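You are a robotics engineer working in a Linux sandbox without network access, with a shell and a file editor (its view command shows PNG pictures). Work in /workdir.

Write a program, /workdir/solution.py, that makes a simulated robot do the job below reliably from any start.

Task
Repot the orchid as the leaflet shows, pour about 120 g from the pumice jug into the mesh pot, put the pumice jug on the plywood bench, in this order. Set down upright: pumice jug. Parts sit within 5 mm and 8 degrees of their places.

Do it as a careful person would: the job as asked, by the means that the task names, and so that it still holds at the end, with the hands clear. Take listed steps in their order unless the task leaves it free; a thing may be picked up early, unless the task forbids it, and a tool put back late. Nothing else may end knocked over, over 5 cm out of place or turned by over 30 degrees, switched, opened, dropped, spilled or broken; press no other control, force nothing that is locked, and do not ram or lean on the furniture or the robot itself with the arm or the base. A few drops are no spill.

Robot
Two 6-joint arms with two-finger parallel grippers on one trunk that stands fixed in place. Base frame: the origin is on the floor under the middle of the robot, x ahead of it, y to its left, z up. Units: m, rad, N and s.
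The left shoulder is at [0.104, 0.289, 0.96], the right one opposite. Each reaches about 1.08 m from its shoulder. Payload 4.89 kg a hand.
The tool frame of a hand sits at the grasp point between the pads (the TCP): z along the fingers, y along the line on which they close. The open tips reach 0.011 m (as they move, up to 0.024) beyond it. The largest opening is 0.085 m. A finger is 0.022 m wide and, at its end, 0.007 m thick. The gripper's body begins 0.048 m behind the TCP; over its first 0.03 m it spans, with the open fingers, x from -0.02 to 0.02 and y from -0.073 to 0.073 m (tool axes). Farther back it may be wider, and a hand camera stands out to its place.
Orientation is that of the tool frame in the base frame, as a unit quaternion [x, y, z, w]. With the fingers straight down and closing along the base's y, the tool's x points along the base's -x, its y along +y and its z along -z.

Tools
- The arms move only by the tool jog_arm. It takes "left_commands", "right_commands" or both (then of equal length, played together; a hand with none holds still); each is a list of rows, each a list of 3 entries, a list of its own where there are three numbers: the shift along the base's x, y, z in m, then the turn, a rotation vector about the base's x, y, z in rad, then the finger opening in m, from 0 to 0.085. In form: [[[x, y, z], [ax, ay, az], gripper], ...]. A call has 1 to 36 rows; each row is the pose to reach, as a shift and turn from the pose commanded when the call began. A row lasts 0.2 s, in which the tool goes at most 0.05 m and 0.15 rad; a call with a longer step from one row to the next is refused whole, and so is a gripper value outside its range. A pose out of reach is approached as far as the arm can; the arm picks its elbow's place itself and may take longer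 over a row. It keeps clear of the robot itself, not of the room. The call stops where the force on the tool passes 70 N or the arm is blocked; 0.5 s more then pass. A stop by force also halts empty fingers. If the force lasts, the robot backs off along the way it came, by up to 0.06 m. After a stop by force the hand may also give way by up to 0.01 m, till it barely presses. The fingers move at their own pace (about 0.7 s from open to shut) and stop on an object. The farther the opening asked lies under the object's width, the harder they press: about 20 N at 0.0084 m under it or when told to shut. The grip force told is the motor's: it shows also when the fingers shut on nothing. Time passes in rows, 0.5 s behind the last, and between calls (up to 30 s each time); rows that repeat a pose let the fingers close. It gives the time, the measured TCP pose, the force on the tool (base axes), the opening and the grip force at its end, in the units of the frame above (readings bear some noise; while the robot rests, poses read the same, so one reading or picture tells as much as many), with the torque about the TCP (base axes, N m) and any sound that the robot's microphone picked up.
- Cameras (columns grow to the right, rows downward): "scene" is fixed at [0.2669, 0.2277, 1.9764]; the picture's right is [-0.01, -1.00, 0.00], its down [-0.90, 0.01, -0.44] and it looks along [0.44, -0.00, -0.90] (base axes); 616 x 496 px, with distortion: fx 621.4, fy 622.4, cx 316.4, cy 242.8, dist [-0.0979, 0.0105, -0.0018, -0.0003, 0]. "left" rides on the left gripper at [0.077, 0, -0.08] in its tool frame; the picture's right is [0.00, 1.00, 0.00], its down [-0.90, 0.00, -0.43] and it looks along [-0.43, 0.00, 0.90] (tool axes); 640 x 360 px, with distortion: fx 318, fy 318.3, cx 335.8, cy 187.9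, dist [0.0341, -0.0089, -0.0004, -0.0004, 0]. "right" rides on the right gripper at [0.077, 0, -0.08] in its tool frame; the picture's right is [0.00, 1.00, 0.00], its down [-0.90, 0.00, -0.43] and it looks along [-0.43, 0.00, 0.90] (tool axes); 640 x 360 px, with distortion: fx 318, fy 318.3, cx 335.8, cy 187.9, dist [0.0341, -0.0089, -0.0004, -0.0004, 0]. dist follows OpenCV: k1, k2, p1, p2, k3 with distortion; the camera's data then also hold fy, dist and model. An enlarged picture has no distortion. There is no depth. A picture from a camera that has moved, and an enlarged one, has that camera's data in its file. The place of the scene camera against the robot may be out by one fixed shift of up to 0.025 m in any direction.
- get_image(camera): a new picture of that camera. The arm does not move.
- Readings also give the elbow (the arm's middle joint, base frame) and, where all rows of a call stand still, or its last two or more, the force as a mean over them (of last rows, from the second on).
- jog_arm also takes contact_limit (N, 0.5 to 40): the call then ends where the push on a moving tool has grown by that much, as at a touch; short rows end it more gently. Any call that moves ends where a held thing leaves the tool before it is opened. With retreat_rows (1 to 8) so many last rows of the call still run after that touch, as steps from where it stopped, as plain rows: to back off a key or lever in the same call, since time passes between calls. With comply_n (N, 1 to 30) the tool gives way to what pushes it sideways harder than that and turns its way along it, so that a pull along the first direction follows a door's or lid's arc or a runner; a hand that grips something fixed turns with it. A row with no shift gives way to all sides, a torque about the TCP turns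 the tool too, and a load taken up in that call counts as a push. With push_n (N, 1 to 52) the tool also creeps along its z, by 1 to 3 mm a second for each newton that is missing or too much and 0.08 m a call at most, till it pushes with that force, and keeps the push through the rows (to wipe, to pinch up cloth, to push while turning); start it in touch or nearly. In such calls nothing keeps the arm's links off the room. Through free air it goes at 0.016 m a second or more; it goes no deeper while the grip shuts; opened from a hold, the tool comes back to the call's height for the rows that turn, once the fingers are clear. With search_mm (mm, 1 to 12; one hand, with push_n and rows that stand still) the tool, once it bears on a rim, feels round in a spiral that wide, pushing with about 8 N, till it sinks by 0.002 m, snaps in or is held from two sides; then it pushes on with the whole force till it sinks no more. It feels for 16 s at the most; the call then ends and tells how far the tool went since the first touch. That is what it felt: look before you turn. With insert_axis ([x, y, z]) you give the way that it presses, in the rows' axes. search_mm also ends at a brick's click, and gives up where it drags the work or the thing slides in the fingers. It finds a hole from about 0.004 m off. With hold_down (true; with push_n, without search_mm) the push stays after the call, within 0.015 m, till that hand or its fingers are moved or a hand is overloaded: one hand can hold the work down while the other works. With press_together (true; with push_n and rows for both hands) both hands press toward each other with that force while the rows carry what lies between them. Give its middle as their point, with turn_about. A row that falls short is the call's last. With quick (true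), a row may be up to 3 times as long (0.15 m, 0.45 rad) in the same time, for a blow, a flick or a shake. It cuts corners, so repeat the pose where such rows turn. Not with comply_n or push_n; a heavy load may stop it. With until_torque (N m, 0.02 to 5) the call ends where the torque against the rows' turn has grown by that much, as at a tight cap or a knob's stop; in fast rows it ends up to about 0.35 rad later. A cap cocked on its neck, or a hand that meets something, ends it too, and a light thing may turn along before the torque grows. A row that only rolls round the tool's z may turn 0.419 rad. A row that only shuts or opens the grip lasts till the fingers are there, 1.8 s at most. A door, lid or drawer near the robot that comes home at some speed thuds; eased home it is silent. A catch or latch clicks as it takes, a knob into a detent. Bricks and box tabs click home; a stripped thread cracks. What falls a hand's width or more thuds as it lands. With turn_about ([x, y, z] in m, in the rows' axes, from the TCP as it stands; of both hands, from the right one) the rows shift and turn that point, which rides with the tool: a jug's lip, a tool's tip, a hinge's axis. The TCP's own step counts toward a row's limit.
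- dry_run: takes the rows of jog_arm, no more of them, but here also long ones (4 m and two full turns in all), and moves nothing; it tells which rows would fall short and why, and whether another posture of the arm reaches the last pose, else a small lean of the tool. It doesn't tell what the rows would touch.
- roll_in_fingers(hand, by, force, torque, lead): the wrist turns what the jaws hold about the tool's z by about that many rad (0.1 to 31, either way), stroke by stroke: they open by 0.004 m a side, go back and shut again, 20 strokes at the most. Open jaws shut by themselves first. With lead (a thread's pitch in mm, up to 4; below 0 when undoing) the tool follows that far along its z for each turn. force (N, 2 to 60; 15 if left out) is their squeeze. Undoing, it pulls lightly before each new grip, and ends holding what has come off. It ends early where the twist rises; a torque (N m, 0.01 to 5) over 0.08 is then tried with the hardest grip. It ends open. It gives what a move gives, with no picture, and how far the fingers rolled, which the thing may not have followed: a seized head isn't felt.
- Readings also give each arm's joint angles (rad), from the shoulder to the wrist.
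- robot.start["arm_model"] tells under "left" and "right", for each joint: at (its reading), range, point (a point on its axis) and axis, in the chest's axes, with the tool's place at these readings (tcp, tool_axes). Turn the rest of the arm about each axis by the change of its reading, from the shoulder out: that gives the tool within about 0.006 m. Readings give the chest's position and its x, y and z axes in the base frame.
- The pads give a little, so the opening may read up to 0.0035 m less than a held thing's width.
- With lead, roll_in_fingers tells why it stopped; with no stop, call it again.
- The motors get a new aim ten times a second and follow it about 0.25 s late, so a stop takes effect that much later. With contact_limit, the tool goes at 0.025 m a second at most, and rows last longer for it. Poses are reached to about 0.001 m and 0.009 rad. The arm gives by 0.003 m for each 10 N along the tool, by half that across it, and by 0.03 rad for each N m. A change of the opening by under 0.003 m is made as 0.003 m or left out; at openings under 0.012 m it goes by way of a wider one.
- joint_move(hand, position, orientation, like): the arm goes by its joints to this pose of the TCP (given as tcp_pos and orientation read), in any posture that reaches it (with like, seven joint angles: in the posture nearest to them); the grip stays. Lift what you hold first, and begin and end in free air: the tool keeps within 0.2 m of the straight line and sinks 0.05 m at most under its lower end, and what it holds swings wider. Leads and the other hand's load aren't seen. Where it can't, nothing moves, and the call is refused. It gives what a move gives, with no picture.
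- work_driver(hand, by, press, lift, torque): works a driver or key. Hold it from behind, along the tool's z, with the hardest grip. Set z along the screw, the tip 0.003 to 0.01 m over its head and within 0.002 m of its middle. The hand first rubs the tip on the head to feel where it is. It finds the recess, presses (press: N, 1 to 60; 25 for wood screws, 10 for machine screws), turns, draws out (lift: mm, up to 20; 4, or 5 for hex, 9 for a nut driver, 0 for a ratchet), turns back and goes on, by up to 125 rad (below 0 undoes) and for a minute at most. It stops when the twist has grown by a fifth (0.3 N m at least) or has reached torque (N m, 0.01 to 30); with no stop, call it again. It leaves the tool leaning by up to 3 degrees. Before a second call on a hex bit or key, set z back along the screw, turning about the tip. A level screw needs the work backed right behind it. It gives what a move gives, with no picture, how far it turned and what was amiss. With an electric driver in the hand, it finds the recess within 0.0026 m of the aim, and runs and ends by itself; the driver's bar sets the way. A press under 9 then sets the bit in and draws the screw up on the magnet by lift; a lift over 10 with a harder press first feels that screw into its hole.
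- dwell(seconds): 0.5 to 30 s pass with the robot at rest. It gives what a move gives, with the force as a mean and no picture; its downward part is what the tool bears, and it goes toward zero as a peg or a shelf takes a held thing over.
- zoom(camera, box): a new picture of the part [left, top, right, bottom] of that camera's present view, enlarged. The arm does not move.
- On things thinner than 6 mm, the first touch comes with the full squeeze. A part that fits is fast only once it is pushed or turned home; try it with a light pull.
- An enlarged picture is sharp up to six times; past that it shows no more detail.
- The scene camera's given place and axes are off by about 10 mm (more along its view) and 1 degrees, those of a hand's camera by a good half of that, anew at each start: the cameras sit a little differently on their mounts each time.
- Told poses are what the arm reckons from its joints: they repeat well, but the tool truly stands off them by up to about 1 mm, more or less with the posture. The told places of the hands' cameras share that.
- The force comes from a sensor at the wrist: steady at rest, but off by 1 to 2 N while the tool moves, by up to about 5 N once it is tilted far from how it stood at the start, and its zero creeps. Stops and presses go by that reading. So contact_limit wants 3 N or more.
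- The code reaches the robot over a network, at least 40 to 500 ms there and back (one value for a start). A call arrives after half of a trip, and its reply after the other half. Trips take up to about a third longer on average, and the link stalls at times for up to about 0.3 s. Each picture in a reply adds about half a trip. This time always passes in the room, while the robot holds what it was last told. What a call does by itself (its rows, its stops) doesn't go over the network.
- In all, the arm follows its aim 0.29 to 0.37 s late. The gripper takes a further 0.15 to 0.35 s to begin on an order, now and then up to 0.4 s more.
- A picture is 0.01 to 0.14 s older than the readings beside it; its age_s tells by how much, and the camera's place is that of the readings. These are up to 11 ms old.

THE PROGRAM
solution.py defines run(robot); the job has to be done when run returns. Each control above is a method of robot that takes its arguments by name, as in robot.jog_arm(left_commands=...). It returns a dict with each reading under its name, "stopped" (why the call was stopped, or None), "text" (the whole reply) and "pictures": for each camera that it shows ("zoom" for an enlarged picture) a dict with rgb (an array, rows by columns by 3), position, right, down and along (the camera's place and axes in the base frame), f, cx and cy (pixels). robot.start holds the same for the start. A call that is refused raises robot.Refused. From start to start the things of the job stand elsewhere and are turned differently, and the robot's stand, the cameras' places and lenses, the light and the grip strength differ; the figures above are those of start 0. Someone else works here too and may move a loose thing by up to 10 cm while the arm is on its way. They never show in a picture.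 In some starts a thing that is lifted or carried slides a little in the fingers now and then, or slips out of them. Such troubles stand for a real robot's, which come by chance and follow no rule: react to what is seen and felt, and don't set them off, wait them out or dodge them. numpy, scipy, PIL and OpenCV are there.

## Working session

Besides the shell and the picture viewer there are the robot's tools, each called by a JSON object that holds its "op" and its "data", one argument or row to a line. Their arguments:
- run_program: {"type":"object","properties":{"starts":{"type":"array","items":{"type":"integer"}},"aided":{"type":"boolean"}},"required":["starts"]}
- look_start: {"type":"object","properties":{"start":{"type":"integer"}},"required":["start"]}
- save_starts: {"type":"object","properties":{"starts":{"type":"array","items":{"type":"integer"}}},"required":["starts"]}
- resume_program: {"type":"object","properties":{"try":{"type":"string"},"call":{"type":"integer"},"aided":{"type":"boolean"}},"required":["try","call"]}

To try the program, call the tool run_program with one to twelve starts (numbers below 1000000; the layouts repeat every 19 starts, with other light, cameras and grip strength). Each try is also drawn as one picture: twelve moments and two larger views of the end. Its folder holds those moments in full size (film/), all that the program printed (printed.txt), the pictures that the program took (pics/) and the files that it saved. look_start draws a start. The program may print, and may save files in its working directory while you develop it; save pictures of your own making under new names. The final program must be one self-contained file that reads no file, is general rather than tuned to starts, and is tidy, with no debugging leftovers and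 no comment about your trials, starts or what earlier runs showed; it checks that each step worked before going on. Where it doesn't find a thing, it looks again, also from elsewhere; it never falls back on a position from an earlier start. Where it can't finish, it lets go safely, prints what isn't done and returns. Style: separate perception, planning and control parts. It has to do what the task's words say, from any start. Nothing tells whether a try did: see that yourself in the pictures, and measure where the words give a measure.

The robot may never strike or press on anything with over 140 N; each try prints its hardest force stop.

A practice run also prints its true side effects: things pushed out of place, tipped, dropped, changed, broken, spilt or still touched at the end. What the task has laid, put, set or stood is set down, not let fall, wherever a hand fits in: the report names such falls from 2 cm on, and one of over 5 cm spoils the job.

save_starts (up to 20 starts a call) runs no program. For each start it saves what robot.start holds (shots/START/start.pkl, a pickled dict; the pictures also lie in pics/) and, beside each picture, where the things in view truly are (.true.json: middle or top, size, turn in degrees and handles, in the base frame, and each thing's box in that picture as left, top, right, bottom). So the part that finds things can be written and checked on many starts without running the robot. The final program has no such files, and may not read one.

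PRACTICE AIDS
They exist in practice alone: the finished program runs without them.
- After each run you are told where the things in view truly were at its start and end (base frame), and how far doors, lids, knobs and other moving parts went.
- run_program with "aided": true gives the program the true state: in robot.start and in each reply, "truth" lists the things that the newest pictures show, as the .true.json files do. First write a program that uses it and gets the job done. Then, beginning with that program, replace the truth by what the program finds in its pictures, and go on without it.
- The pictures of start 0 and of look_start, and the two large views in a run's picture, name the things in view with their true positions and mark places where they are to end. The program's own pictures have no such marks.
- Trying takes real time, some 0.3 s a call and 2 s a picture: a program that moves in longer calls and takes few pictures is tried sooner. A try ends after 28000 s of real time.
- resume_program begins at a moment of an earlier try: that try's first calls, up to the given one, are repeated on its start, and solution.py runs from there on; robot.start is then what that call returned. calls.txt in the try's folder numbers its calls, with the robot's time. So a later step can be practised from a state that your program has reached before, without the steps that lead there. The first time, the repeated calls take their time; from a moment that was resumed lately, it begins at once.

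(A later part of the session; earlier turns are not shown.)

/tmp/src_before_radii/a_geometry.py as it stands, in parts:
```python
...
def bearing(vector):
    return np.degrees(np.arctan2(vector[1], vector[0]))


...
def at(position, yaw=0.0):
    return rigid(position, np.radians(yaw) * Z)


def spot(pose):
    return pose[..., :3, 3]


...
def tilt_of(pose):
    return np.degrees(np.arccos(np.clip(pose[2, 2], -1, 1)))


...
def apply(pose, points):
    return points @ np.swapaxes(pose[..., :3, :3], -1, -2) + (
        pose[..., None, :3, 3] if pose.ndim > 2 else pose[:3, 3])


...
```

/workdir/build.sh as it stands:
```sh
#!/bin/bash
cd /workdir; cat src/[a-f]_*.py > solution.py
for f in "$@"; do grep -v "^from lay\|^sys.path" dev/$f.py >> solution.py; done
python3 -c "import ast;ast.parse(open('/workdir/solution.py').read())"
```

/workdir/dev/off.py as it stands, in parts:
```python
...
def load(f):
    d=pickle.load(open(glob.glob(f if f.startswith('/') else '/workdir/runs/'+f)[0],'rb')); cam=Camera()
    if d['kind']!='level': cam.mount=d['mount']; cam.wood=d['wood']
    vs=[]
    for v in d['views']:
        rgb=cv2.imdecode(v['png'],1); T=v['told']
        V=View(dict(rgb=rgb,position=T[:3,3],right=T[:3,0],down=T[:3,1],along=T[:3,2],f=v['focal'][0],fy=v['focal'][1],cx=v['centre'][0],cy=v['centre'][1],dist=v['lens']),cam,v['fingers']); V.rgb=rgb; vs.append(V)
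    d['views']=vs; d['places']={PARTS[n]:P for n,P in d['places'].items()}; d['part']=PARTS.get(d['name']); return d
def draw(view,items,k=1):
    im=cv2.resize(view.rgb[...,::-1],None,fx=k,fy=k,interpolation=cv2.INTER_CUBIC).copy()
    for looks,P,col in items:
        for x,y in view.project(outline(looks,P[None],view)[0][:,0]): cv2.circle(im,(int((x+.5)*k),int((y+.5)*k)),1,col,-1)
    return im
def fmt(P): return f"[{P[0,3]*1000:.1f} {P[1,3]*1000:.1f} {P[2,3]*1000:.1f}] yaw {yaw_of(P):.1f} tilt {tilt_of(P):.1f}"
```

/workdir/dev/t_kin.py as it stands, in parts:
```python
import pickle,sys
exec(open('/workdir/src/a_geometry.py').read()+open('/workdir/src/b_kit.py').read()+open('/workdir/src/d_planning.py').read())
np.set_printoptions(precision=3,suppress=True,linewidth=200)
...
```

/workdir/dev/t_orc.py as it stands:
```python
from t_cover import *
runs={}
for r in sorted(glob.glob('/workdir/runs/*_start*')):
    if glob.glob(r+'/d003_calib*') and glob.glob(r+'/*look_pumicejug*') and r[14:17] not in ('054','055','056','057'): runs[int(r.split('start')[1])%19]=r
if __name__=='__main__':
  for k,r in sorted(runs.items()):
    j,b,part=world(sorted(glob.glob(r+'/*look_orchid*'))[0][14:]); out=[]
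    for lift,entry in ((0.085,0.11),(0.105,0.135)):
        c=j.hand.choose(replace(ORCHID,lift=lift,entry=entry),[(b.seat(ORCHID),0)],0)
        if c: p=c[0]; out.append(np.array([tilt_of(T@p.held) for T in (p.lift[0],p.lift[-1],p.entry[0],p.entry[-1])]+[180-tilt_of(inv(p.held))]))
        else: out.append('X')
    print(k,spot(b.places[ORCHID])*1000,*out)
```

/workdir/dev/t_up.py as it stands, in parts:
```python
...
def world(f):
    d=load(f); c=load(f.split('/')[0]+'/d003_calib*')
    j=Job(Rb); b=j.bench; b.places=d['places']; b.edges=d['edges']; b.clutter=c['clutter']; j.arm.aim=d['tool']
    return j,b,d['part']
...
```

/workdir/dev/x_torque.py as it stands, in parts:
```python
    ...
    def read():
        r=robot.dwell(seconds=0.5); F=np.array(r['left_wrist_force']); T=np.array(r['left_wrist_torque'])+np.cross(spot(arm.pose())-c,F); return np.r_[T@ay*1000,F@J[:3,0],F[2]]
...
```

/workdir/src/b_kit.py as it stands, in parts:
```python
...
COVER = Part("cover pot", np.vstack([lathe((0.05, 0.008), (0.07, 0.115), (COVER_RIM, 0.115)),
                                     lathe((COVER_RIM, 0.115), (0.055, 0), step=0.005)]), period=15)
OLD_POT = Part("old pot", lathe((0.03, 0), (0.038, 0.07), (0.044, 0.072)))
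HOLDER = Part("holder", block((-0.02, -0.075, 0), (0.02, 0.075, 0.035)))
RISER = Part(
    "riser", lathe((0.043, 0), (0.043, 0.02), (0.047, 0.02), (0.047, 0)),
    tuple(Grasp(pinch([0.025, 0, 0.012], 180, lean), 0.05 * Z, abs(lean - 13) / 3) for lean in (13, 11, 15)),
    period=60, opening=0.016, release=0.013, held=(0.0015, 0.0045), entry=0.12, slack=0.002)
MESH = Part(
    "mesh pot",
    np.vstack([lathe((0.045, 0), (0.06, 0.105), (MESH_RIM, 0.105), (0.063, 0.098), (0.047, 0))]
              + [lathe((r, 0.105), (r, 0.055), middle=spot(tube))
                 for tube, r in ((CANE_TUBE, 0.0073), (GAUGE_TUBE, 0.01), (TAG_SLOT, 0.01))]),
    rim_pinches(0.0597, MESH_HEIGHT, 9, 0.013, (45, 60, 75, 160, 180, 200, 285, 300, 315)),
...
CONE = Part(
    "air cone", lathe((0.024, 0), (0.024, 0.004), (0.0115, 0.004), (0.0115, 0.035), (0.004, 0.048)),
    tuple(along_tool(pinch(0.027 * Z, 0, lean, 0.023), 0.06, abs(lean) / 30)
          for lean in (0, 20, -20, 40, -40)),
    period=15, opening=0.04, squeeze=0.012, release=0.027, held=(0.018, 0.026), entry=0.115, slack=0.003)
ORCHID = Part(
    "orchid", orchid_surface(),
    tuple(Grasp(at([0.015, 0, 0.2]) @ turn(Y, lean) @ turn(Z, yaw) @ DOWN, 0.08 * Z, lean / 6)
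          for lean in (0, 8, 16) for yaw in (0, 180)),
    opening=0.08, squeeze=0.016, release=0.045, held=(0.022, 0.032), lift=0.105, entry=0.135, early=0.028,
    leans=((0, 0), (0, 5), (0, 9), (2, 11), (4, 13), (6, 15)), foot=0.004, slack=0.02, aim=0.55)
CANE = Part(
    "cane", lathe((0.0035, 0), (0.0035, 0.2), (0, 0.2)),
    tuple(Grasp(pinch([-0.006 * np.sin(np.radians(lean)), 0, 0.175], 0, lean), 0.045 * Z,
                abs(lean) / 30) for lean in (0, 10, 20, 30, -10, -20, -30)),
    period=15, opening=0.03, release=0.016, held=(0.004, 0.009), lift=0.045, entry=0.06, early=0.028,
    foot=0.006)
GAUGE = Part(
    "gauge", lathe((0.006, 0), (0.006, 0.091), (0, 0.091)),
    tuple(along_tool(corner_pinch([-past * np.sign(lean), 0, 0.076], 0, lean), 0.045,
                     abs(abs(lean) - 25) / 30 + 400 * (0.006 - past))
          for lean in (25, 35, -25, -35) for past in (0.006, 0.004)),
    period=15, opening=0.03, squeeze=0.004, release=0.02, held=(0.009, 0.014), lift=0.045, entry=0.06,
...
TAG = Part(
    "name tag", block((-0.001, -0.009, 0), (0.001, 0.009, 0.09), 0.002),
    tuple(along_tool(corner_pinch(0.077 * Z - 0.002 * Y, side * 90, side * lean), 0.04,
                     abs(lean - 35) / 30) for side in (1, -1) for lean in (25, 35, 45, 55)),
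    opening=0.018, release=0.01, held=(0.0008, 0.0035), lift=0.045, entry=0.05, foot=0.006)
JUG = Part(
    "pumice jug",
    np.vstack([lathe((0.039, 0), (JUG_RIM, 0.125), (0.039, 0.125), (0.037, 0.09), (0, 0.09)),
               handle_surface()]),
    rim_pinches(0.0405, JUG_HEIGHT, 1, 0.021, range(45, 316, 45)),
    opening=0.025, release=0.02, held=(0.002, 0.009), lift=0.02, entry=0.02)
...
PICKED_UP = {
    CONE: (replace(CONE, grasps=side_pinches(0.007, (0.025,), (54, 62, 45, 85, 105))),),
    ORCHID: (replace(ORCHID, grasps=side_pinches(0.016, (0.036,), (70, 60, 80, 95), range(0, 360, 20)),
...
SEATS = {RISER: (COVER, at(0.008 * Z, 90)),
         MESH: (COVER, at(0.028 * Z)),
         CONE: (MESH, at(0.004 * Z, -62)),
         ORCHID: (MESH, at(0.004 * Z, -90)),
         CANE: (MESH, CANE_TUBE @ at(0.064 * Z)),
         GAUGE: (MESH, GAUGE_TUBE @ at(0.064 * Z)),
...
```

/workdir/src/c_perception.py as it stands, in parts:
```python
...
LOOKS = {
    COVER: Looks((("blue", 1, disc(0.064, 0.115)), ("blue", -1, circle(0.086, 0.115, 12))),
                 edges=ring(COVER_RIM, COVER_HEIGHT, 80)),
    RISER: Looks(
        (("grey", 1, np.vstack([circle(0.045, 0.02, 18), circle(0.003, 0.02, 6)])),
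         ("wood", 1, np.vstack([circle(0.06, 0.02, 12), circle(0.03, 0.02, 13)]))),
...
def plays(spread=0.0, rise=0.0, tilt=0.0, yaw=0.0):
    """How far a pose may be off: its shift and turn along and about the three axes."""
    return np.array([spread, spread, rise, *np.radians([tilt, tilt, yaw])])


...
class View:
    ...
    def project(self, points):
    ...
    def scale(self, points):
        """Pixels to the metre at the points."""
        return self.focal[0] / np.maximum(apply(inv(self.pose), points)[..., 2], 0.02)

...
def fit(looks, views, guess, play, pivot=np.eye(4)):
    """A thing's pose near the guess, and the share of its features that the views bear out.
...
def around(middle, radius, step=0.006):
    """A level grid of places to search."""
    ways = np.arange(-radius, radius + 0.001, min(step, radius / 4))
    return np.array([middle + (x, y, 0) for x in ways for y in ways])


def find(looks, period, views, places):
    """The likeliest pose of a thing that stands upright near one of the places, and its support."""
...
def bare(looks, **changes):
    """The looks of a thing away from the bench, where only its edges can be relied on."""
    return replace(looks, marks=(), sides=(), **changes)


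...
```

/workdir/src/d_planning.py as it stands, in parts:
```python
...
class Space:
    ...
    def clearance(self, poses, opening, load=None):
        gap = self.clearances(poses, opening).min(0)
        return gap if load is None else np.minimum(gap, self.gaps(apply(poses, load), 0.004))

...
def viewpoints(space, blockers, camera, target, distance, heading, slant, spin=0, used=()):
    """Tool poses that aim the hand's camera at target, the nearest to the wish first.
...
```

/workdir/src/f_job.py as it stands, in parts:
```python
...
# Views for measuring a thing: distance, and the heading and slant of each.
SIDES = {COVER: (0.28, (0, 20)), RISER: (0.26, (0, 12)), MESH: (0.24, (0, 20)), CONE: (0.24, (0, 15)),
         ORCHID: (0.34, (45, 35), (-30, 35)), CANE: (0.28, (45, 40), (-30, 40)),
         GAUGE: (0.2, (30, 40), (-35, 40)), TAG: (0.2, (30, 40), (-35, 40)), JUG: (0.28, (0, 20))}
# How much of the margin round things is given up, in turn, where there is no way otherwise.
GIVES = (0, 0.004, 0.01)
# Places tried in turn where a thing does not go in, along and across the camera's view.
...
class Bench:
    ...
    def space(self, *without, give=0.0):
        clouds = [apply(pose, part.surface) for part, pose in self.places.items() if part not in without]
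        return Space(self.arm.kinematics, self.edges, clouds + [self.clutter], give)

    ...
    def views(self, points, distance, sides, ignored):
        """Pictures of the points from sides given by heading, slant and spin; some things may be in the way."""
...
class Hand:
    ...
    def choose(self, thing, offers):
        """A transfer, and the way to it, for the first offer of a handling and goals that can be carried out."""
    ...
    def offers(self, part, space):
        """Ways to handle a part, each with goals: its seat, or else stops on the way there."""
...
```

```bash
cd /workdir; sed -n 330,420p src/c_perception.py; cd dev; cat > t_cone.py <<'E'
from off import *
ims=[]
for n in (19,21,23,25):
    d=load(f'077_start263/d0{n}_look*'); v=d['views'][0]; P=d['places'][CONE]; S=d['places'][MESH]@SEATS[CONE][1]
    im=draw(v,[(LOOKS[CONE],P,(0,0,255)),(LOOKS[CONE],S,(255,255,0))],2)
    c=np.int32(v.project(spot(S)+0.02*Z)*2); h=170
    ims.append(im[max(c[1]-h,0):c[1]+h,c[0]-h:c[0]+h]); print(n,fmt(P),fmt(v.pose),v.scale(spot(P)))
cv2.imwrite('o.png',np.hstack([cv2.resize(i,(340,340)) for i in ims]))
E
python3 t_cone.py
```

```text
        return np.r_[np.sign(error) * np.sqrt(np.log1p(error ** 2) * 30 / max(len(error), 1)), change]

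    for reach in (0.0012, 0.0008):
        traces = [view.trace(shape, reach) for view, shape in zip(views, strokes(change))]
        change = least_squares(costs, change, xtol=1e-3, ftol=1e-3).x
    shown = sum(pick(view.clear, view.project(shape[:, 0])).sum() for view, shape in zip(views, strokes(change)))
    return posed(change[None])[0], np.sum(abs(errors(change)) < 1.5) / max(shown, 20)


def in_batches(score, looks, views, poses, width=0.003):
    """Scores of many poses, worked out a few at a time to save memory."""
    batches = np.array_split(poses, 1 + len(poses) // 500)
    return np.concatenate([score(looks, views, batch, width) for batch in batches])


def turned(poses, angles):
    return (poses[..., None, :, :] @ np.array([turn(Z, angle) for angle in angles])).reshape(-1, 4, 4)


def around(middle, radius, step=0.006):
    """A level grid of places to search."""
    ways = np.arange(-radius, radius + 0.001, min(step, radius / 4))
    return np.array([middle + (x, y, 0) for x in ways for y in ways])


def find(looks, period, views, places):
    """The likeliest pose of a thing that stands upright near one of the places, and its support."""
    poses = rigids(np.c_[places, 0 * places])
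    for score, count in ((colour_score, 1200), (match, 120)):
        if len(poses) > count:
            poses = poses[np.argsort(-in_batches(score, replace(looks, sides=()), views, poses))[:count]]
    poses = turned(poses, range(0, period, 15))
    scores, found = in_batches(match, looks, views, poses), []
    for _ in range(4 if len(places) > 1000 else 2):
        pose = poses[scores.argmax()]
        scores[(norm(spot(poses) - spot(pose), axis=1) < 0.02) & (poses[:, :3, 0] @ pose[:3, 0] > 0)] = -1
        for spread in (0.005, 0.003):
            turns = turned(at([*spot(pose)[:2], places[0, 2]]), range(0, period, 2))
            pose, support = fit(looks, views, turns[match(looks, views, turns, 0.0014).argmax()],
                                plays(spread, 0.001, looks.wobble, 3))
        found.append((match(looks, views, pose[None], 0.001)[0], pose, support))
    for view in views:
        view.maps.clear()
    return max(found, key=lambda row: row[0])[1:]


def find_fallen(part, views, places):
    """The likeliest pose of a thing that lies or leans with its middle over one of the places, and its support."""
    (rest, looks), random = FALLEN[part], np.random.default_rng(0)
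    middle = part.height / 2 * Z
    corners = part.surface[ConvexHull(part.surface).vertices]

    def posed(rows):
        """Poses from rows of x and y, the height of the lowest point, and three Euler angles."""
        poses = rigids(np.c_[rows[:, :3], Rotation.from_euler("ZYZ", rows[:, 3:], degrees=True).as_rotvec()])
        poses = poses @ at(-middle)
        poses[:, 2, 3] = np.maximum(rows[:, 2], places[0, 2]) - (poses[:, 2, :3] @ corners.T).min(1)
        return poses

    count = np.clip(8 * len(places), 4000, 80000)
    rows = np.c_[random.choice(places, count), random.uniform(0, 360, (count, 3))]
    rows[:, 4] = rest
    rows[::3, 4] = random.uniform(0, 130, len(rows[::3]))
    rows[::6, 2] += random.uniform(0, 0.04, len(rows[::6]))
    scores = np.concatenate([in_batches(colour_score, looks, views, posed(some), 0.005)
                             for some in np.array_split(rows, 20)])
    steps = np.array([0.008, 0.008, 0.004, 10, 6, 30])
    for score, keep, width, shrink in ((colour_score, 300, 0.004, 1), (match, 100, 0.003, 0.5),
                                       (match, 30, 0.002, 0.3), (match, 10, 0.001, 0.15)):
        rows = rows[np.argsort(-scores)[:keep]]
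        for _ in range(5):
            tries = rows + shrink * steps * random.normal(size=(2000 // keep, keep, 6))
            tries[0] = rows
            scores = in_batches(score, looks, views, posed(tries.reshape(-1, 6)), width).reshape(-1, keep)
            rows, scores = tries[scores.argmax(0), range(keep)], scores.max(0)
    pose = posed(rows)[scores.argmax()]
    if looks.lettered:
        letters = line(*np.outer(looks.lettered, Z), 0.002)
        pose = max(pose, end_for_end(part, pose), key=lambda pose: sum(
            pick(view.roughness, view.project(apply(pose, letters))).mean() for view in views))
    for view in views:
        view.maps.clear()
    return fit(looks, views, pose, plays(0.002, 0.002, 2, 5), at(middle))


def bare(looks, **changes):
    """The looks of a thing away from the bench, where only its edges can be relied on."""
    return replace(looks, marks=(), sides=(), **changes)


def held_pose(part, view, tool, held):
19 [727.9 161.3 781.4] yaw 13.8 tilt 1.7 [675.6 160.3 1016.1] yaw 90.3 tilt 165.1 4900.09330303665
21 [729.6 162.4 774.5] yaw 13.7 tilt 1.0 [672.0 161.0 1025.6] yaw 90.2 tilt 165.1 4572.497107884798
23 [726.3 161.2 781.1] yaw 13.7 tilt 1.7 [673.4 161.9 1019.3] yaw 90.3 tilt 165.1 4828.35056891793
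25 [724.1 161.4 786.6] yaw 13.7 tilt 1.4 [670.1 160.9 1026.1] yaw 90.4 tilt 165.3 4797.680136823749
```

View /workdir/dev/o.png

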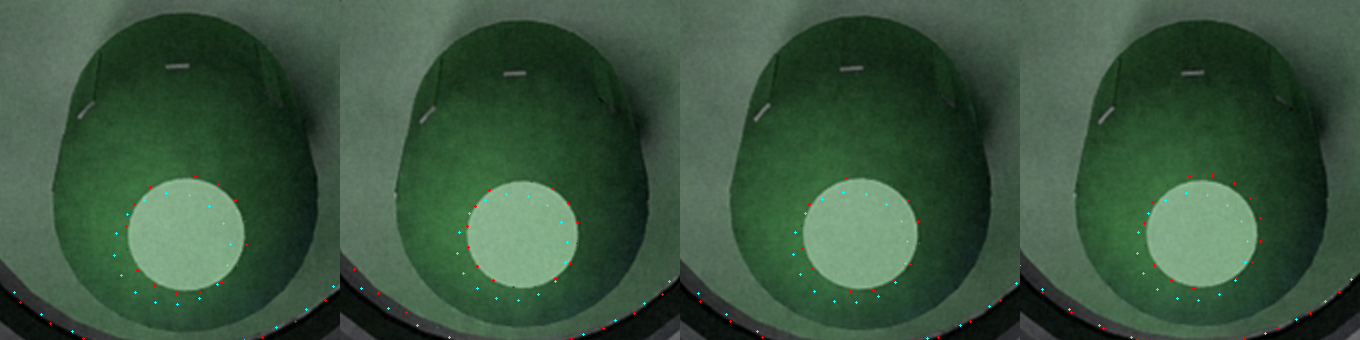

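```bash
cd /workdir/dev; cat > t_cone.py <<'E'
from off import *
ims=[]
for n in (19,21,25):
    d=load(f'077_start263/d0{n}_look*'); v=d['views'][0]; P=d['places'][CONE]; S=d['places'][MESH]@SEATS[CONE][1]
    im=draw(v,[(LOOKS[CONE],P,(0,0,255))],1.3)
    c=np.int32(v.project(spot(S)+0.01*Z)*1.3); h=225
    ims.append(im[max(c[1]-h,0):c[1]+h,c[0]-h:c[0]+h])
cv2.imwrite('o.png',np.hstack([cv2.resize(i,(450,450)) for i in ims]))
E
python3 t_cone.py; cd ..; grep -h "look air cone.*SEAT" runs/0[5-7]*/log.txt | sed 's/.*tilt \([0-9.]*\) su \(.*\) SEAT/\1 | \2 |/' | awk '{print}' | tail -75 | cut -c1-80 | awk -F'|' '{print $3}' | paste - - - | column -t -s$'\t'
```

```text
bash: column: command not found
```

View /workdir/dev/o.png

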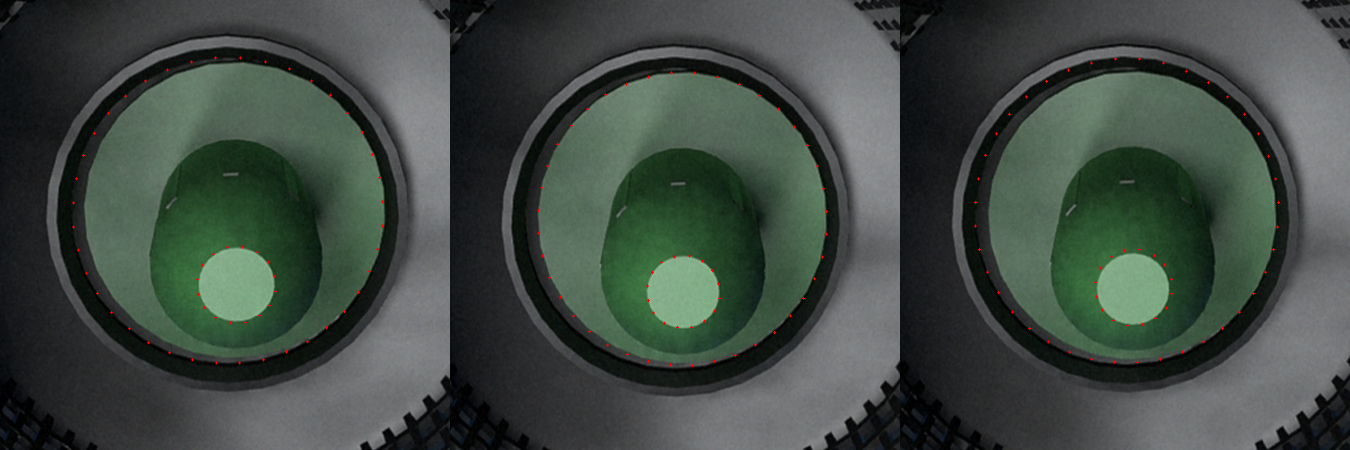

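```bash
cd /workdir; grep -h "look air cone.*SEAT" runs/0[4-7]*/log.txt | sed 's/.*SEAT *\[\(.*\)\].*/\1/' | awk '{printf "%s ", $3}'; echo; grep -n "def viewpoints" -A32 src/d_planning.py; cd dev; cat > t_cone.py <<'E'
from off import *
for a,b in ((19,20),(21,22),(23,24),(25,26),(27,26),(28,29)):
    d=load(f'077_start263/d0{a}_*'); e=load(f'077_start263/d0{b}_*'); views=d['views']+e['views']; guess=d['places'][MESH]@SEATS[CONE][1]
    edges=bare(LOOKS[CONE])
    pose,su=find(edges,15,views,around(spot(guess),0.012))
    c=[(pose,su)]+[fit(edges,views,s,plays(0.005,0.008,5,5)) for s in (pose,guess)]
    print(a,b,round(np.degrees(np.arccos(views[0].pose[:3,2]@views[1].pose[:3,2]))),[(fmt(p),round(s,2)) for p,s in c])
E
python3 t_cone.py
```

```text
-0.3 1.2 0.1 -0. -0.7 -0.3 -0.2 -0.1 -0. -0.4 -0.2 -0.3 -0.5 0.4 1.5 0.3 1.2 1.4 -0.2 -0.4 0.6 -0.6 0.8 -0.3 -0.5 -0.2 -0. 0.2 1.1 -1.7 0.4 -0.2 0.4 0. -0.4 0.1 0.9 -0.5 0.7 -0.5 -0.3 0.4 0.1 -0.1 -0.2 -1. 1. 0.4 -0.6 -0.1 0.1 -0.4 2.9 1. 2.3 2.2 3.9 1.3 1.4 1.1 0.5 -0.3 0.1 -0.5 0.7 0.9 -0.1 0.8 0.3 2.6 3.9 -0.2 0. -0.2 -0.4 -0.2 0.9 -0.1 0.6 0.3 6.2 -0.7 1.1 1.3 -0.7 1.2 8.5 0.3 6.5 11.8 13. 4.6 3.6 3.3 1.6 2. 
191:def viewpoints(space, blockers, camera, target, distance, heading, slant, spin=0, used=()):
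192-    """Tool poses that aim the hand's camera at target, the nearest to the wish first.
193-
194-    The camera looks toward heading, slant away from straight down, and is rolled by spin.
195-    It keeps out of line with the camera places already used, so that the views add to each other."""
196-    overhead = turn(Z, -90) @ DOWN
197-    changes = np.array(list(product((0, 20, -20, 45, -45, 80, -80, 110, -110), (0, 10, -10, 20, 30),
198-                                    (0, 40, -40, 90, -90), (0, 0.05))))
199-    eyes = np.array([at(target, heading + swing) @ turn(Y, -slant - tip)
200-                     @ at((distance + back) * Z, spin + roll) @ overhead
201-                     for swing, tip, roll, back in changes])
202-    tools = eyes @ inv(camera)
203-    sight = target + (spot(eyes) - target)[:, None] * np.linspace(0.1, 1, 19)[:, None]
204-    cost = (abs(changes) @ [1 / 40, 1 / 15, 1 / 90, 8] + space.price(tools[:, None], 0.085, 0.02)
205-            + 6 * (1 - blockers.from_things(sight) / FAR))
206-    for eye in used:
207-        cost += 12 * np.maximum(0, np.cos(2 * np.radians(heading + changes[:, 0] - bearing(target - eye))))
208-    return [tools[k] for k in np.argsort(cost)[:8] if np.isfinite(cost[k])]
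209-
210-
211-@dataclass
212-class Transfer:
213-    """Tool poses for moving a thing: in to the grip, up, down into its place, and away."""
214-    part: Part
215-    held: np.ndarray      # the thing in the tool frame
216-    goal: np.ndarray
217-    approach: np.ndarray
218-    lift: np.ndarray
219-    entry: np.ndarray
220-    retreat: np.ndarray
221-
222-    def undone(self):
223-        """The transfer that takes the thing back to where it stood."""
19 20 23 [('[729.4 162.4 772.9] yaw 14.0 tilt 0.0', np.float64(0.79)), ('[729.7 162.4 774.0] yaw 13.9 tilt 1.1', np.float64(0.75)), ('[729.7 162.4 773.7] yaw -60.8 tilt 0.9', np.float64(0.77))]
21 22 22 [('[729.3 162.4 773.8] yaw 8.1 tilt 0.0', np.float64(0.76)), ('[729.7 162.3 774.0] yaw 8.0 tilt 1.0', np.float64(0.81)), ('[729.7 162.2 774.3] yaw -61.3 tilt 1.2', np.float64(0.86))]
23 24 23 [('[727.5 162.3 774.1] yaw 6.0 tilt 0.0', np.float64(0.72)), ('[728.0 162.2 774.1] yaw 6.4 tilt 1.1', np.float64(0.78)), ('[728.1 162.2 773.9] yaw -61.9 tilt 1.1', np.float64(0.79))]
25 26 23 [('[727.4 162.5 774.1] yaw 0.0 tilt 0.0', np.float64(0.79)), ('[727.9 162.3 774.5] yaw -0.3 tilt 1.3', np.float64(0.78)), ('[728.0 162.3 774.4] yaw -61.3 tilt 1.2', np.float64(0.81))]
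27 26 23 [('[727.3 162.3 773.7] yaw -0.0 tilt 0.0', np.float64(0.81)), ('[727.5 162.2 773.9] yaw -1.0 tilt 0.8', np.float64(0.8)), ('[727.6 162.2 773.8] yaw -61.8 tilt 0.7', np.float64(0.8))]
28 29 34 [('[724.7 160.8 773.8] yaw 8.0 tilt 0.0', np.float64(0.73)), ('[725.2 161.1 775.6] yaw 7.6 tilt 1.5', np.float64(0.79)), ('[724.8 160.8 773.9] yaw -60.5 tilt 0.5', np.float64(0.73))]
```

```bash
cd /workdir; python3 - <<'E'
import re
p='src/f_job.py'; s=open(p).read()
old=s[s.index("SIDES = {"):s.index("# How much of the margin")]
new='''SIDES = {COVER: (0.28, (0, 20)), RISER: (0.26, (0, 12)), MESH: (0.24, (0, 20)),
         CONE: (0.24, (45, 15), (-45, 15)), ORCHID: (0.34, (45, 35), (-30, 35)),
         CANE: (0.28, (45, 40), (-30, 40)), GAUGE: (0.2, (30, 40), (-35, 40)),
         TAG: (0.2, (30, 40), (-35, 40)), JUG: (0.28, (0, 20))}
'''
open(p,'w').write(s.replace(old,new))
p='src/b_kit.py'; s=open(p).read()
s=s.replace("period=15, opening=0.04, squeeze=0.012, release=0.027","period=15, opening=0.032, squeeze=0.012, release=0.027")
s=s.replace("(54, 62, 45, 85, 105))),),","(54, 62, 45, 85, 105)), opening=0.04),),")
open(p,'w').write(s)
E
cat dev/t_all.py; cat dev/t_up.py
```

```text
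from t_orc import *
from t_moved import jugstep
sel=[int(a) for a in sys.argv[1:]] or sorted(runs)
for k in sel:
    r=runs[k]; out=[]; t0=time.time()
    for name in ('riser','meshpot','aircone','orchid','cane','gauge','nametag'):
        j,b,part=world(sorted(glob.glob(r+'/*look_'+name+'*'))[0][14:]); o=''
        for n in range(3):
            plan,give=step(j,b,part)
            if plan is None: o+='X'; break
            b.places[part]=plan.goal; o+=('s' if b.misfit(part)<0.5 else 'v')+('*' if give else '')
            if b.misfit(part)<0.5: break
        out.append(o)
    j,b,part=world(sorted(glob.glob(r+'/*look_pumicejug*'))[0][14:])
    try:
        o=jugstep(j,b); sp=b.space(JUG); jug=pouring_jug(sp,b.places[MESH])
        held=j.c.held; S=shaking(sp,b.places[JUG],held); cost,roll=pouring_roll(sp,b.places[MESH],inv(held))
        way=sp.route(S[-1]@inv(held),tipped(b.places[MESH],45,roll)@inv(held),0.012,JUG,held)
        o+=f" grasps {len(jug.grasps)} tilt {tilt_of(inv(held)):.0f} cost {cost:.2f} roll {roll} st {(spot(b.places[JUG])[:2]*1000).round()} show {((spot(S[-1])-spot(b.places[JUG]))*1000).round()} sw {np.sign(rotvec(S[-1],S[0])@S[-1][:3,0])} route {way is not None and round(apply(way@held,JUG.surface)[...,2].min(-1).max()-0.74,3)}"
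    except Exception as e: o='FAIL '+repr(e)
    print(k,(spot(b.places[COVER])[:2]*1000).round(),*out,'|',o,round(time.time()-t0),flush=True)
from off import *
START=pickle.load(open('/workdir/shots/0/start.pkl','rb'))
class Rb: start=START
def world(f):
    d=load(f); c=load(f.split('/')[0]+'/d003_calib*')
    j=Job(Rb); b=j.bench; b.places=d['places']; b.edges=d['edges']; b.clutter=c['clutter']; j.arm.aim=d['tool']
    return j,b,d['part']
def why(b,part,handled,pose):
    sp=b.space(part); itself=Space(sp.arm,sp.bench,[apply(pose,part.surface)])
    nob=Space(sp.arm,np.array([0.3,2,0]),[sp.tree.data]); onlyb=Space(sp.arm,sp.bench,[np.zeros((1,3))])
    itself.bench=np.array([0.3,2,0])
    rows=[]
    for t in range(0,360,handled.period):
      for k,g in enumerate(handled.grasps):
        T=pose@turn(Z,t)@g.tool
        if T[2,2]>-0.0: continue
        out=np.array([at(s*(pose@turn(Z,t))[:3,:3]@g.back)@T for s in np.linspace(0,1,5)])
        rows.append((t,k,180-tilt_of(T),sp.strain(out),*[s.clearance(out,handled.opening).min()*1000 for s in (onlyb,nob,itself)]))
    rows=np.array(rows); rows=rows[np.argsort(-np.minimum(rows[:,4],rows[:,5])+1000*~np.isfinite(rows[:,3]))]
    print('turn k tooltilt strain bench others itself'); print(rows[:3])
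if __name__=='__main__':
  for f in sys.argv[1:]:
    j,b,part=world(f); pose=b.places[part]; print('==',f,fmt(pose),'edges',b.edges*1000)
    for h in PICKED_UP[part]:
        print('cost',taking_cost(b.space(part),h,pose)); why(b,part,h,pose)
        seat=b.seat(part)
        goals=[(at(spot(pose)),0)] if part in RODS else bench_goals(b.space(part),part,seat,range(0,360,45))
        print('goals',len(goals),[int(np.isfinite(plan_end(b.space(part),h,g,h.entry,h.release)[0]).sum()) for g,_ in goals+[(seat,0)]])
```

```bash
cd /workdir/dev; cat > t_cone2.py <<'E'
from t_orc import *
for k,r in sorted(runs.items()):
    fs=sorted(glob.glob(r+'/*look_aircone*')); out=[]
    for f in (fs[0],fs[-1]):
        j,b,part=world(f[14:]); pts=apply(b.places[CONE],CONE.surface); mid=(pts.min(0)+pts.max(0))/2; used=[]; ax=[]
        for side in SIDES[CONE][1:]:
            T=viewpoints(b.space(),b.space(CONE,COVER,MESH,HOLDER,OLD_POT,RISER),j.arm.lens,mid,0.24,*side,used=used)[0]; E=T@j.arm.lens; used.append(spot(E)); ax.append(E[:3,2])
            out.append(f"{bearing(E[:3,2]):4.0f}/{180-tilt_of(E):2.0f}")
        out.append(f"base {np.degrees(np.arccos(ax[0]@ax[1])):.0f} |")
    b.places[CONE]=at([0.002,0.002,0.004])@b.places[CONE]
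    gs=[]
    def o(space):
        gs.append(space.give); return j.hand.offers(CONE,space)
    try: plan,_=j.hand.choose(CONE,o); out.append(f"regrasp give {gs[-1]} clear {b.space(CONE).clearance(plan.approach,CONE.opening).min()*1000:.1f} tilt {180-tilt_of(plan.approach[-1]):.0f}")
    except Failed as e: out.append(str(e))
    print(k,*out,flush=True)
E
python3 t_cone2.py; sed -n 1,190p ../src/d_planning.py
```

```text
0   45/15  -45/15 base 21 |   45/15  -45/15 base 21 | regrasp give 0.004 clear 2.4 tilt 1
1   45/15  -45/15 base 21 |   45/15  -45/15 base 21 | regrasp give 0.004 clear 0.9 tilt 1
2   45/25  -45/25 base 35 |   45/15  -45/15 base 21 | regrasp give 0.004 clear 1.2 tilt 1
3   45/35  -45/15 base 38 |   45/15  -45/15 base 21 | regrasp give 0.01 clear -1.4 tilt 0
4   45/15  -45/15 base 21 |   45/15  -45/15 base 21 | regrasp give 0.004 clear -1.2 tilt 0
5   45/15  -45/15 base 21 |   45/15  -45/15 base 21 | regrasp give 0.004 clear -1.6 tilt 0
6   45/15  -45/15 base 21 |   45/15  -45/15 base 21 | regrasp give 0.004 clear -1.0 tilt 0
7   45/15  -45/15 base 21 |   45/15  -45/15 base 21 | regrasp give 0.01 clear -1.7 tilt 0
8   45/15  -45/15 base 21 |   45/15  -45/15 base 21 | regrasp give 0.004 clear -0.9 tilt 0
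9   45/15  -45/15 base 21 |   45/15  -45/15 base 21 | regrasp give 0.004 clear -1.0 tilt 0
10   45/15  -45/15 base 21 |   45/15  -45/15 base 21 | regrasp give 0.01 clear 0.4 tilt 0
11   45/15  -45/15 base 21 |   45/15  -45/15 base 21 | regrasp give 0.01 clear -1.4 tilt 0
12   45/15  -45/15 base 21 |   45/15  -45/15 base 21 | regrasp give 0.004 clear 0.7 tilt 1
13   45/15  -45/15 base 21 |   45/15  -45/15 base 21 | regrasp give 0.004 clear -1.7 tilt 1
14   45/15  -45/15 base 21 |   45/15  -45/15 base 21 | regrasp give 0.01 clear -3.3 tilt 1
15   45/15  -90/15 base 28 |   45/15  -45/15 base 21 | regrasp give 0.004 clear -2.3 tilt 1
16   45/15  -45/15 base 21 |   45/15  -45/15 base 21 | regrasp give 0.004 clear -1.8 tilt 2
17   45/15  -45/15 base 21 |   45/15  -45/15 base 21 | regrasp give 0.004 clear 1.5 tilt 1
18   45/15  -45/15 base 21 |   45/15  -45/15 base 21 | regrasp give 0.004 clear -0.0 tilt 1

# ======================================================================================
# Planning
# ======================================================================================

FAR = 0.03
TRUNK = 0.195
SHOULDERS = np.array([0.175, 0.545, 0.925])
ARM_RADII = np.repeat([0.05, 0.059, 0.044], [7, 3, 7])      # the wrist, the forearm's thick end, and its tube
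ROOMY = 0.008         # the outlines kept for tall things stand off the things by about this much
OVERHANG = 0.07       # how far the arm may reach beyond the bench's side
STEEPEST, ROCK = 98, 40
SHAKING = np.array([30, 60, 60, 30, 0, -33, -33, 0])
ROCKING = ROCK * np.interp(range(23), (0, 5, 6, 16, 17, 22), (0, 1, 1, -1, -1, 0))


@lru_cache(maxsize=None)
def hand_spheres(opening):
    """Rows of (x, y, z, radius) in the tool frame that cover the gripper and its camera."""
    half = opening / 2
    tip = finger_tip(opening)
    swing = 0.8 * (1 - opening / 0.085) - 0.12
    knuckle = (0.0306 + 0.0317 * np.cos(swing), -0.0835 + 0.0317 * np.sin(swing))
    joint = (half + 0.0255, tip - 0.051)
    bars = (((half + 0.0035, tip - 0.0035), (half + 0.0035, tip - 0.0035), 0.0075, 0.0035),
            ((half + 0.0035, tip - 0.0035), (half + 0.0035, tip - 0.0035), 0.0, 0.0035),
            ((half + 0.0055, tip - 0.012), (half + 0.0065, tip - 0.036), 0.005, 0.0055),
            ((half + 0.015, tip - 0.046), joint, 0.007, 0.007),
            (joint, knuckle, 0.007, 0.007),
            ((half + 0.0075, tip - 0.0445), (0.0132, -0.0775), 0.013, 0.0065))
    rows = {(x, side * y, z, radius) for start, end, offset, radius in bars
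            for y, z in line(start, end, 0.013) for x in (offset, -offset) for side in (1, -1)}
    body = [(0, y, -0.068, 0.02) for y in (-0.015, 0.015)]
    body += [(0, 0, -z, 0.041) for z in np.arange(0.1, 0.22, 0.025)]
    body += [(0.083, 0, -0.092, 0.021), (0.052, 0, -0.1, 0.016), (-0.044, 0, -0.095, 0.021)]
    return np.array(sorted(rows) + body)


class Kinematics:
    """Closed-form postures of one arm, elbow up; the right arm mirrors the left."""

    def __init__(self, start, side):
        model = start["arm_model"][side]
        point, axis = np.array(model["point"]), np.array(model["axis"])
        self.base = np.array(start["chest position"]) + point[0]
        self.mirror = np.array([1, 1 if side == "left" else -1, 1])
        self.limits = np.delete(np.array(model["range"]), 2, axis=0)
        across = axis[1]
        self.upper, self.lower = (norm(np.cross(point[b] - point[a], across))
                                  for a, b in ((1, 3), (3, 4)))
        self.offset = abs((point[5] - point[0]) @ across)
        self.wrist = abs((point[6] - point[4]) @ axis[5])
        self.hand = abs((np.array(model["tcp"]) - point[5]) @ axis[6])

    def solve(self, poses):
        """Joint angles, spare reach (negative: none) and spheres on the arm, for each pose."""
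        tool_x, tool_z = poses[..., :3, 0] * self.mirror, poses[..., :3, 2] * self.mirror
        centre = (spot(poses) - self.base) * self.mirror - self.hand * tool_z
        aside = np.clip(self.offset / norm(centre[..., :2], axis=-1), 0, 1)
        swing = np.arctan2(centre[..., 1], centre[..., 0]) + np.arcsin(aside)
        out = np.stack([np.cos(swing), np.sin(swing), 0 * swing], -1)
        across = np.cross(Z, out)
        dot = lambda a, b: np.sum(a * b, -1)
        pitch = np.arctan2(dot(tool_z, out), -tool_z[..., 2])
        link = out * np.cos(pitch)[..., None] + Z * np.sin(pitch)[..., None]
        wrist = centre - self.wrist * link + self.offset * across
        span = norm(wrist, axis=-1)
        bend = np.arccos(np.clip((span ** 2 - self.upper ** 2 - self.lower ** 2)
                                 / (2 * self.upper * self.lower), -1, 1))
        raised = np.arctan2(dot(wrist, out), wrist[..., 2]) - np.arctan2(
            self.lower * np.sin(bend), self.upper + self.lower * np.cos(bend))
        side = np.arcsin(np.clip(dot(tool_z, across), -1, 1))
        roll = np.arctan2(dot(np.cross(link, tool_x), tool_z), -dot(link, tool_x))
        joints = np.stack([-swing, raised, bend, raised + bend + pitch, np.pi / 2 + side, roll], -1)
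        slack = np.minimum(joints - self.limits[:, 0], self.limits[:, 1] - joints).min(-1)
        spare = np.min([self.upper + self.lower - 0.004 - span, (slack - 0.05) / 5,
                        (1.15 - abs(side)) / 5, (raised + 0.5) / 5], axis=0)
        elbow = self.upper * (out * np.sin(raised)[..., None] + Z * np.cos(raised)[..., None])
        balls = [centre + way * tool_z for way in (0.045, 0, -0.045)]
        balls += [centre - way * link for way in (0.05, 0.112)] + [wrist - way * across for way in (0.12, 0.07)]
        balls += [wrist + share * (elbow - wrist) for share in (-0.028, 0.06, 0.15, *np.linspace(0.3, 1, 7))]
        return joints, spare, np.stack(balls, -2) * self.mirror + self.base


class Space:
    """What stands in the way: surface points, the bench top and the robot's own body."""

    def __init__(self, arm, bench, clouds, give=0.0):
        self.arm, self.bench, self.give = arm, bench, give      # the latter: how far things may be brushed
        self.tree = cKDTree(np.vstack(clouds))

    def from_things(self, points, radii=0.0):
        distance = self.tree.query(points, distance_upper_bound=FAR + np.max(radii))[0]
        return (distance - radii + self.give).min(-1, initial=FAR)

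    def from_furniture(self, points, radii):
        below = np.maximum(points[..., 2] - self.bench[2], 0)
        before = np.maximum(self.bench[0] - points[..., 0], 0)
        beside = self.bench[1] + OVERHANG - points[..., 1]
        return (np.minimum(np.hypot(below, before), beside) - radii).min(-1, initial=FAR)

    def gaps(self, points, radii):
        return np.minimum(self.from_things(points, radii), self.from_furniture(points, radii))

    def clearances(self, poses, opening):
        """Least distances of the hand and of the arm from everything else, for each pose."""
        hand = hand_spheres(opening)
        points, arm = apply(poses, hand[:, :3]), self.arm.solve(poses)[2]
        itself = norm(points[..., -10:, None, :] - arm[..., None, 7:13, :], axis=-1).min((-1, -2)) - 0.095
        body = np.minimum(norm(arm[..., :2], axis=-1) - TRUNK, norm(np.maximum(abs(arm) - SHOULDERS, 0), axis=-1))
        return np.array([self.gaps(points, hand[:, 3]),
                         np.min([self.from_things(arm, ARM_RADII - ROOMY), self.from_furniture(arm, ARM_RADII),
                                 itself, (body - ARM_RADII)[..., :12].min(-1)], axis=0)])

    def clearance(self, poses, opening, load=None):
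        gap = self.clearances(poses, opening).min(0)
        return gap if load is None else np.minimum(gap, self.gaps(apply(poses, load), 0.004))

    def strain(self, paths):
        """Cost of reaching along each path: infinite where the arm cannot follow it."""
        joints, spare, _ = self.arm.solve(paths)
        jump = abs(np.diff(joints, axis=-2)).max((-1, -2), initial=0)
        least = spare.min(-1)
        return np.where((least < 0) | (jump > 1), np.inf, np.maximum(0, 1 - least / 0.03) ** 2)

    def price(self, paths, opening, least=0.001):
        """Cost of short ways close to things: their strain, and more the tighter they are."""
        cost = self.strain(paths)
        able = np.isfinite(cost)
        if able.any():
            gap = self.clearances(paths[able], opening).min(-1)
            cost[able] += np.where(gap < least, np.inf, 4 * np.maximum(0, 1 - gap / 0.015) ** 2).sum(0)
        return cost

    def attitude(self, pose):
        """A tool orientation as its swing from straight down and its yaw, unwound as the wrist is."""
        axis = np.cross(-Z, pose[:3, 2])
        swing = axis / max(norm(axis), 1e-9) * np.arccos(np.clip(-pose[2, 2], -1, 1))
        facing = bearing(spot(pose) - self.arm.base)
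        middle = facing + np.degrees(self.arm.solve(pose)[0][5]) * self.arm.mirror[1]
        return np.r_[swing, middle + wrap(yaw_of(rigid(rotvec=-swing) @ pose @ DOWN) - middle)]

    def path(self, stops, attitudes, pivot):
        """Poses that take the pivot, a point in the tool frame, straight from stop to stop."""
        rows = np.c_[stops, attitudes]
        scale = np.array([0.015] * 3 + [0.08] * 3 + [4.5])
        rows = np.vstack([np.linspace(a, b, 1 + max(1, int(norm((b - a) / scale))), endpoint=False)
                          for a, b in zip(rows, rows[1:])] + [rows[-1]])
        poses = np.tile(np.eye(4), (len(rows), 1, 1))
        poses[:, :3, :3] = (Rotation.from_rotvec(rows[:, 3:6]) * Rotation.from_rotvec(
            np.radians(rows[:, 6:]) * Z)).as_matrix() @ DOWN[:3, :3]
        poses[:, :3, 3] = rows[:, :3] - poses[:, :3, :3] @ pivot
        return poses

    def route(self, start, end, opening, part=None, held=np.eye(4)):
        """The cheapest of a family of paths that go up, across and down; None if all are blocked."""
        load, pivot = None, spot(held)
        a, b = apply(start, pivot), apply(end, pivot)
        if part is not None:
            load = load_points(part, held)
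            room = self.gaps(apply(start, load)[:, None], 0.004)
            load = load if room.min() > 0 else load[room > 0.02]        # where it touches already, it may brush
        first, last = self.attitude(start), self.attitude(end)
        ends = self.clearance(np.array([start, end]), opening, load)
        aside = toward(bearing(b - a) + 90)
        options = [(norm(b - a), 0, np.array([a, a, (a + b) / 2, b, b]))]
        for rise, pull, bow, share in product((0, 0.03, 0.06, 0.1, 0.15, 0.2, 0.27), (0, 0.05, 0.12, 0.22),
                                              (0, 0.06, -0.06, 0.13, -0.13), (0, 0.4)):
            top = max(a[2], b[2]) + rise
            up, over = [np.r_[p[:2], top] - pull * toward(bearing(p - self.arm.base)) for p in (a, b)]
            stops = np.array([a, up, (up + over) / 2 + bow * aside, over, b])
            length = norm(np.diff(stops, axis=0), axis=1).sum()
            options.append((length + 0.1 * share + abs(bow), share, stops))
        best, cheapest = None, np.inf
        for length, share, stops in sorted(options, key=lambda option: option[0]):
            if length >= cheapest:
                break
            poses = self.path(stops, [first + (last - first) * part
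                                      for part in (0, share, 0.5, 1 - share, 1)], pivot)
            if not np.isfinite(self.strain(poses[3:])):
                continue
            away = [norm(spot(poses) + poses[:, :3, :3] @ pivot - stop, axis=1) for stop in (a, b)]
            wish = np.min([np.full(len(poses), FAR)] + [gap + way / 2 for gap, way in zip(ends, away)], 0)
            gap = self.clearance(poses, opening, load)
            cost = length + 40 * np.maximum(0, wish - gap).max()
            if (gap > np.minimum(wish - 0.002, 0.008)).all() and cost < cheapest:
                best, cheapest = poses, cost
        return best
```

```bash
cd /workdir; ./build.sh trace
```

```text
(no output)
```

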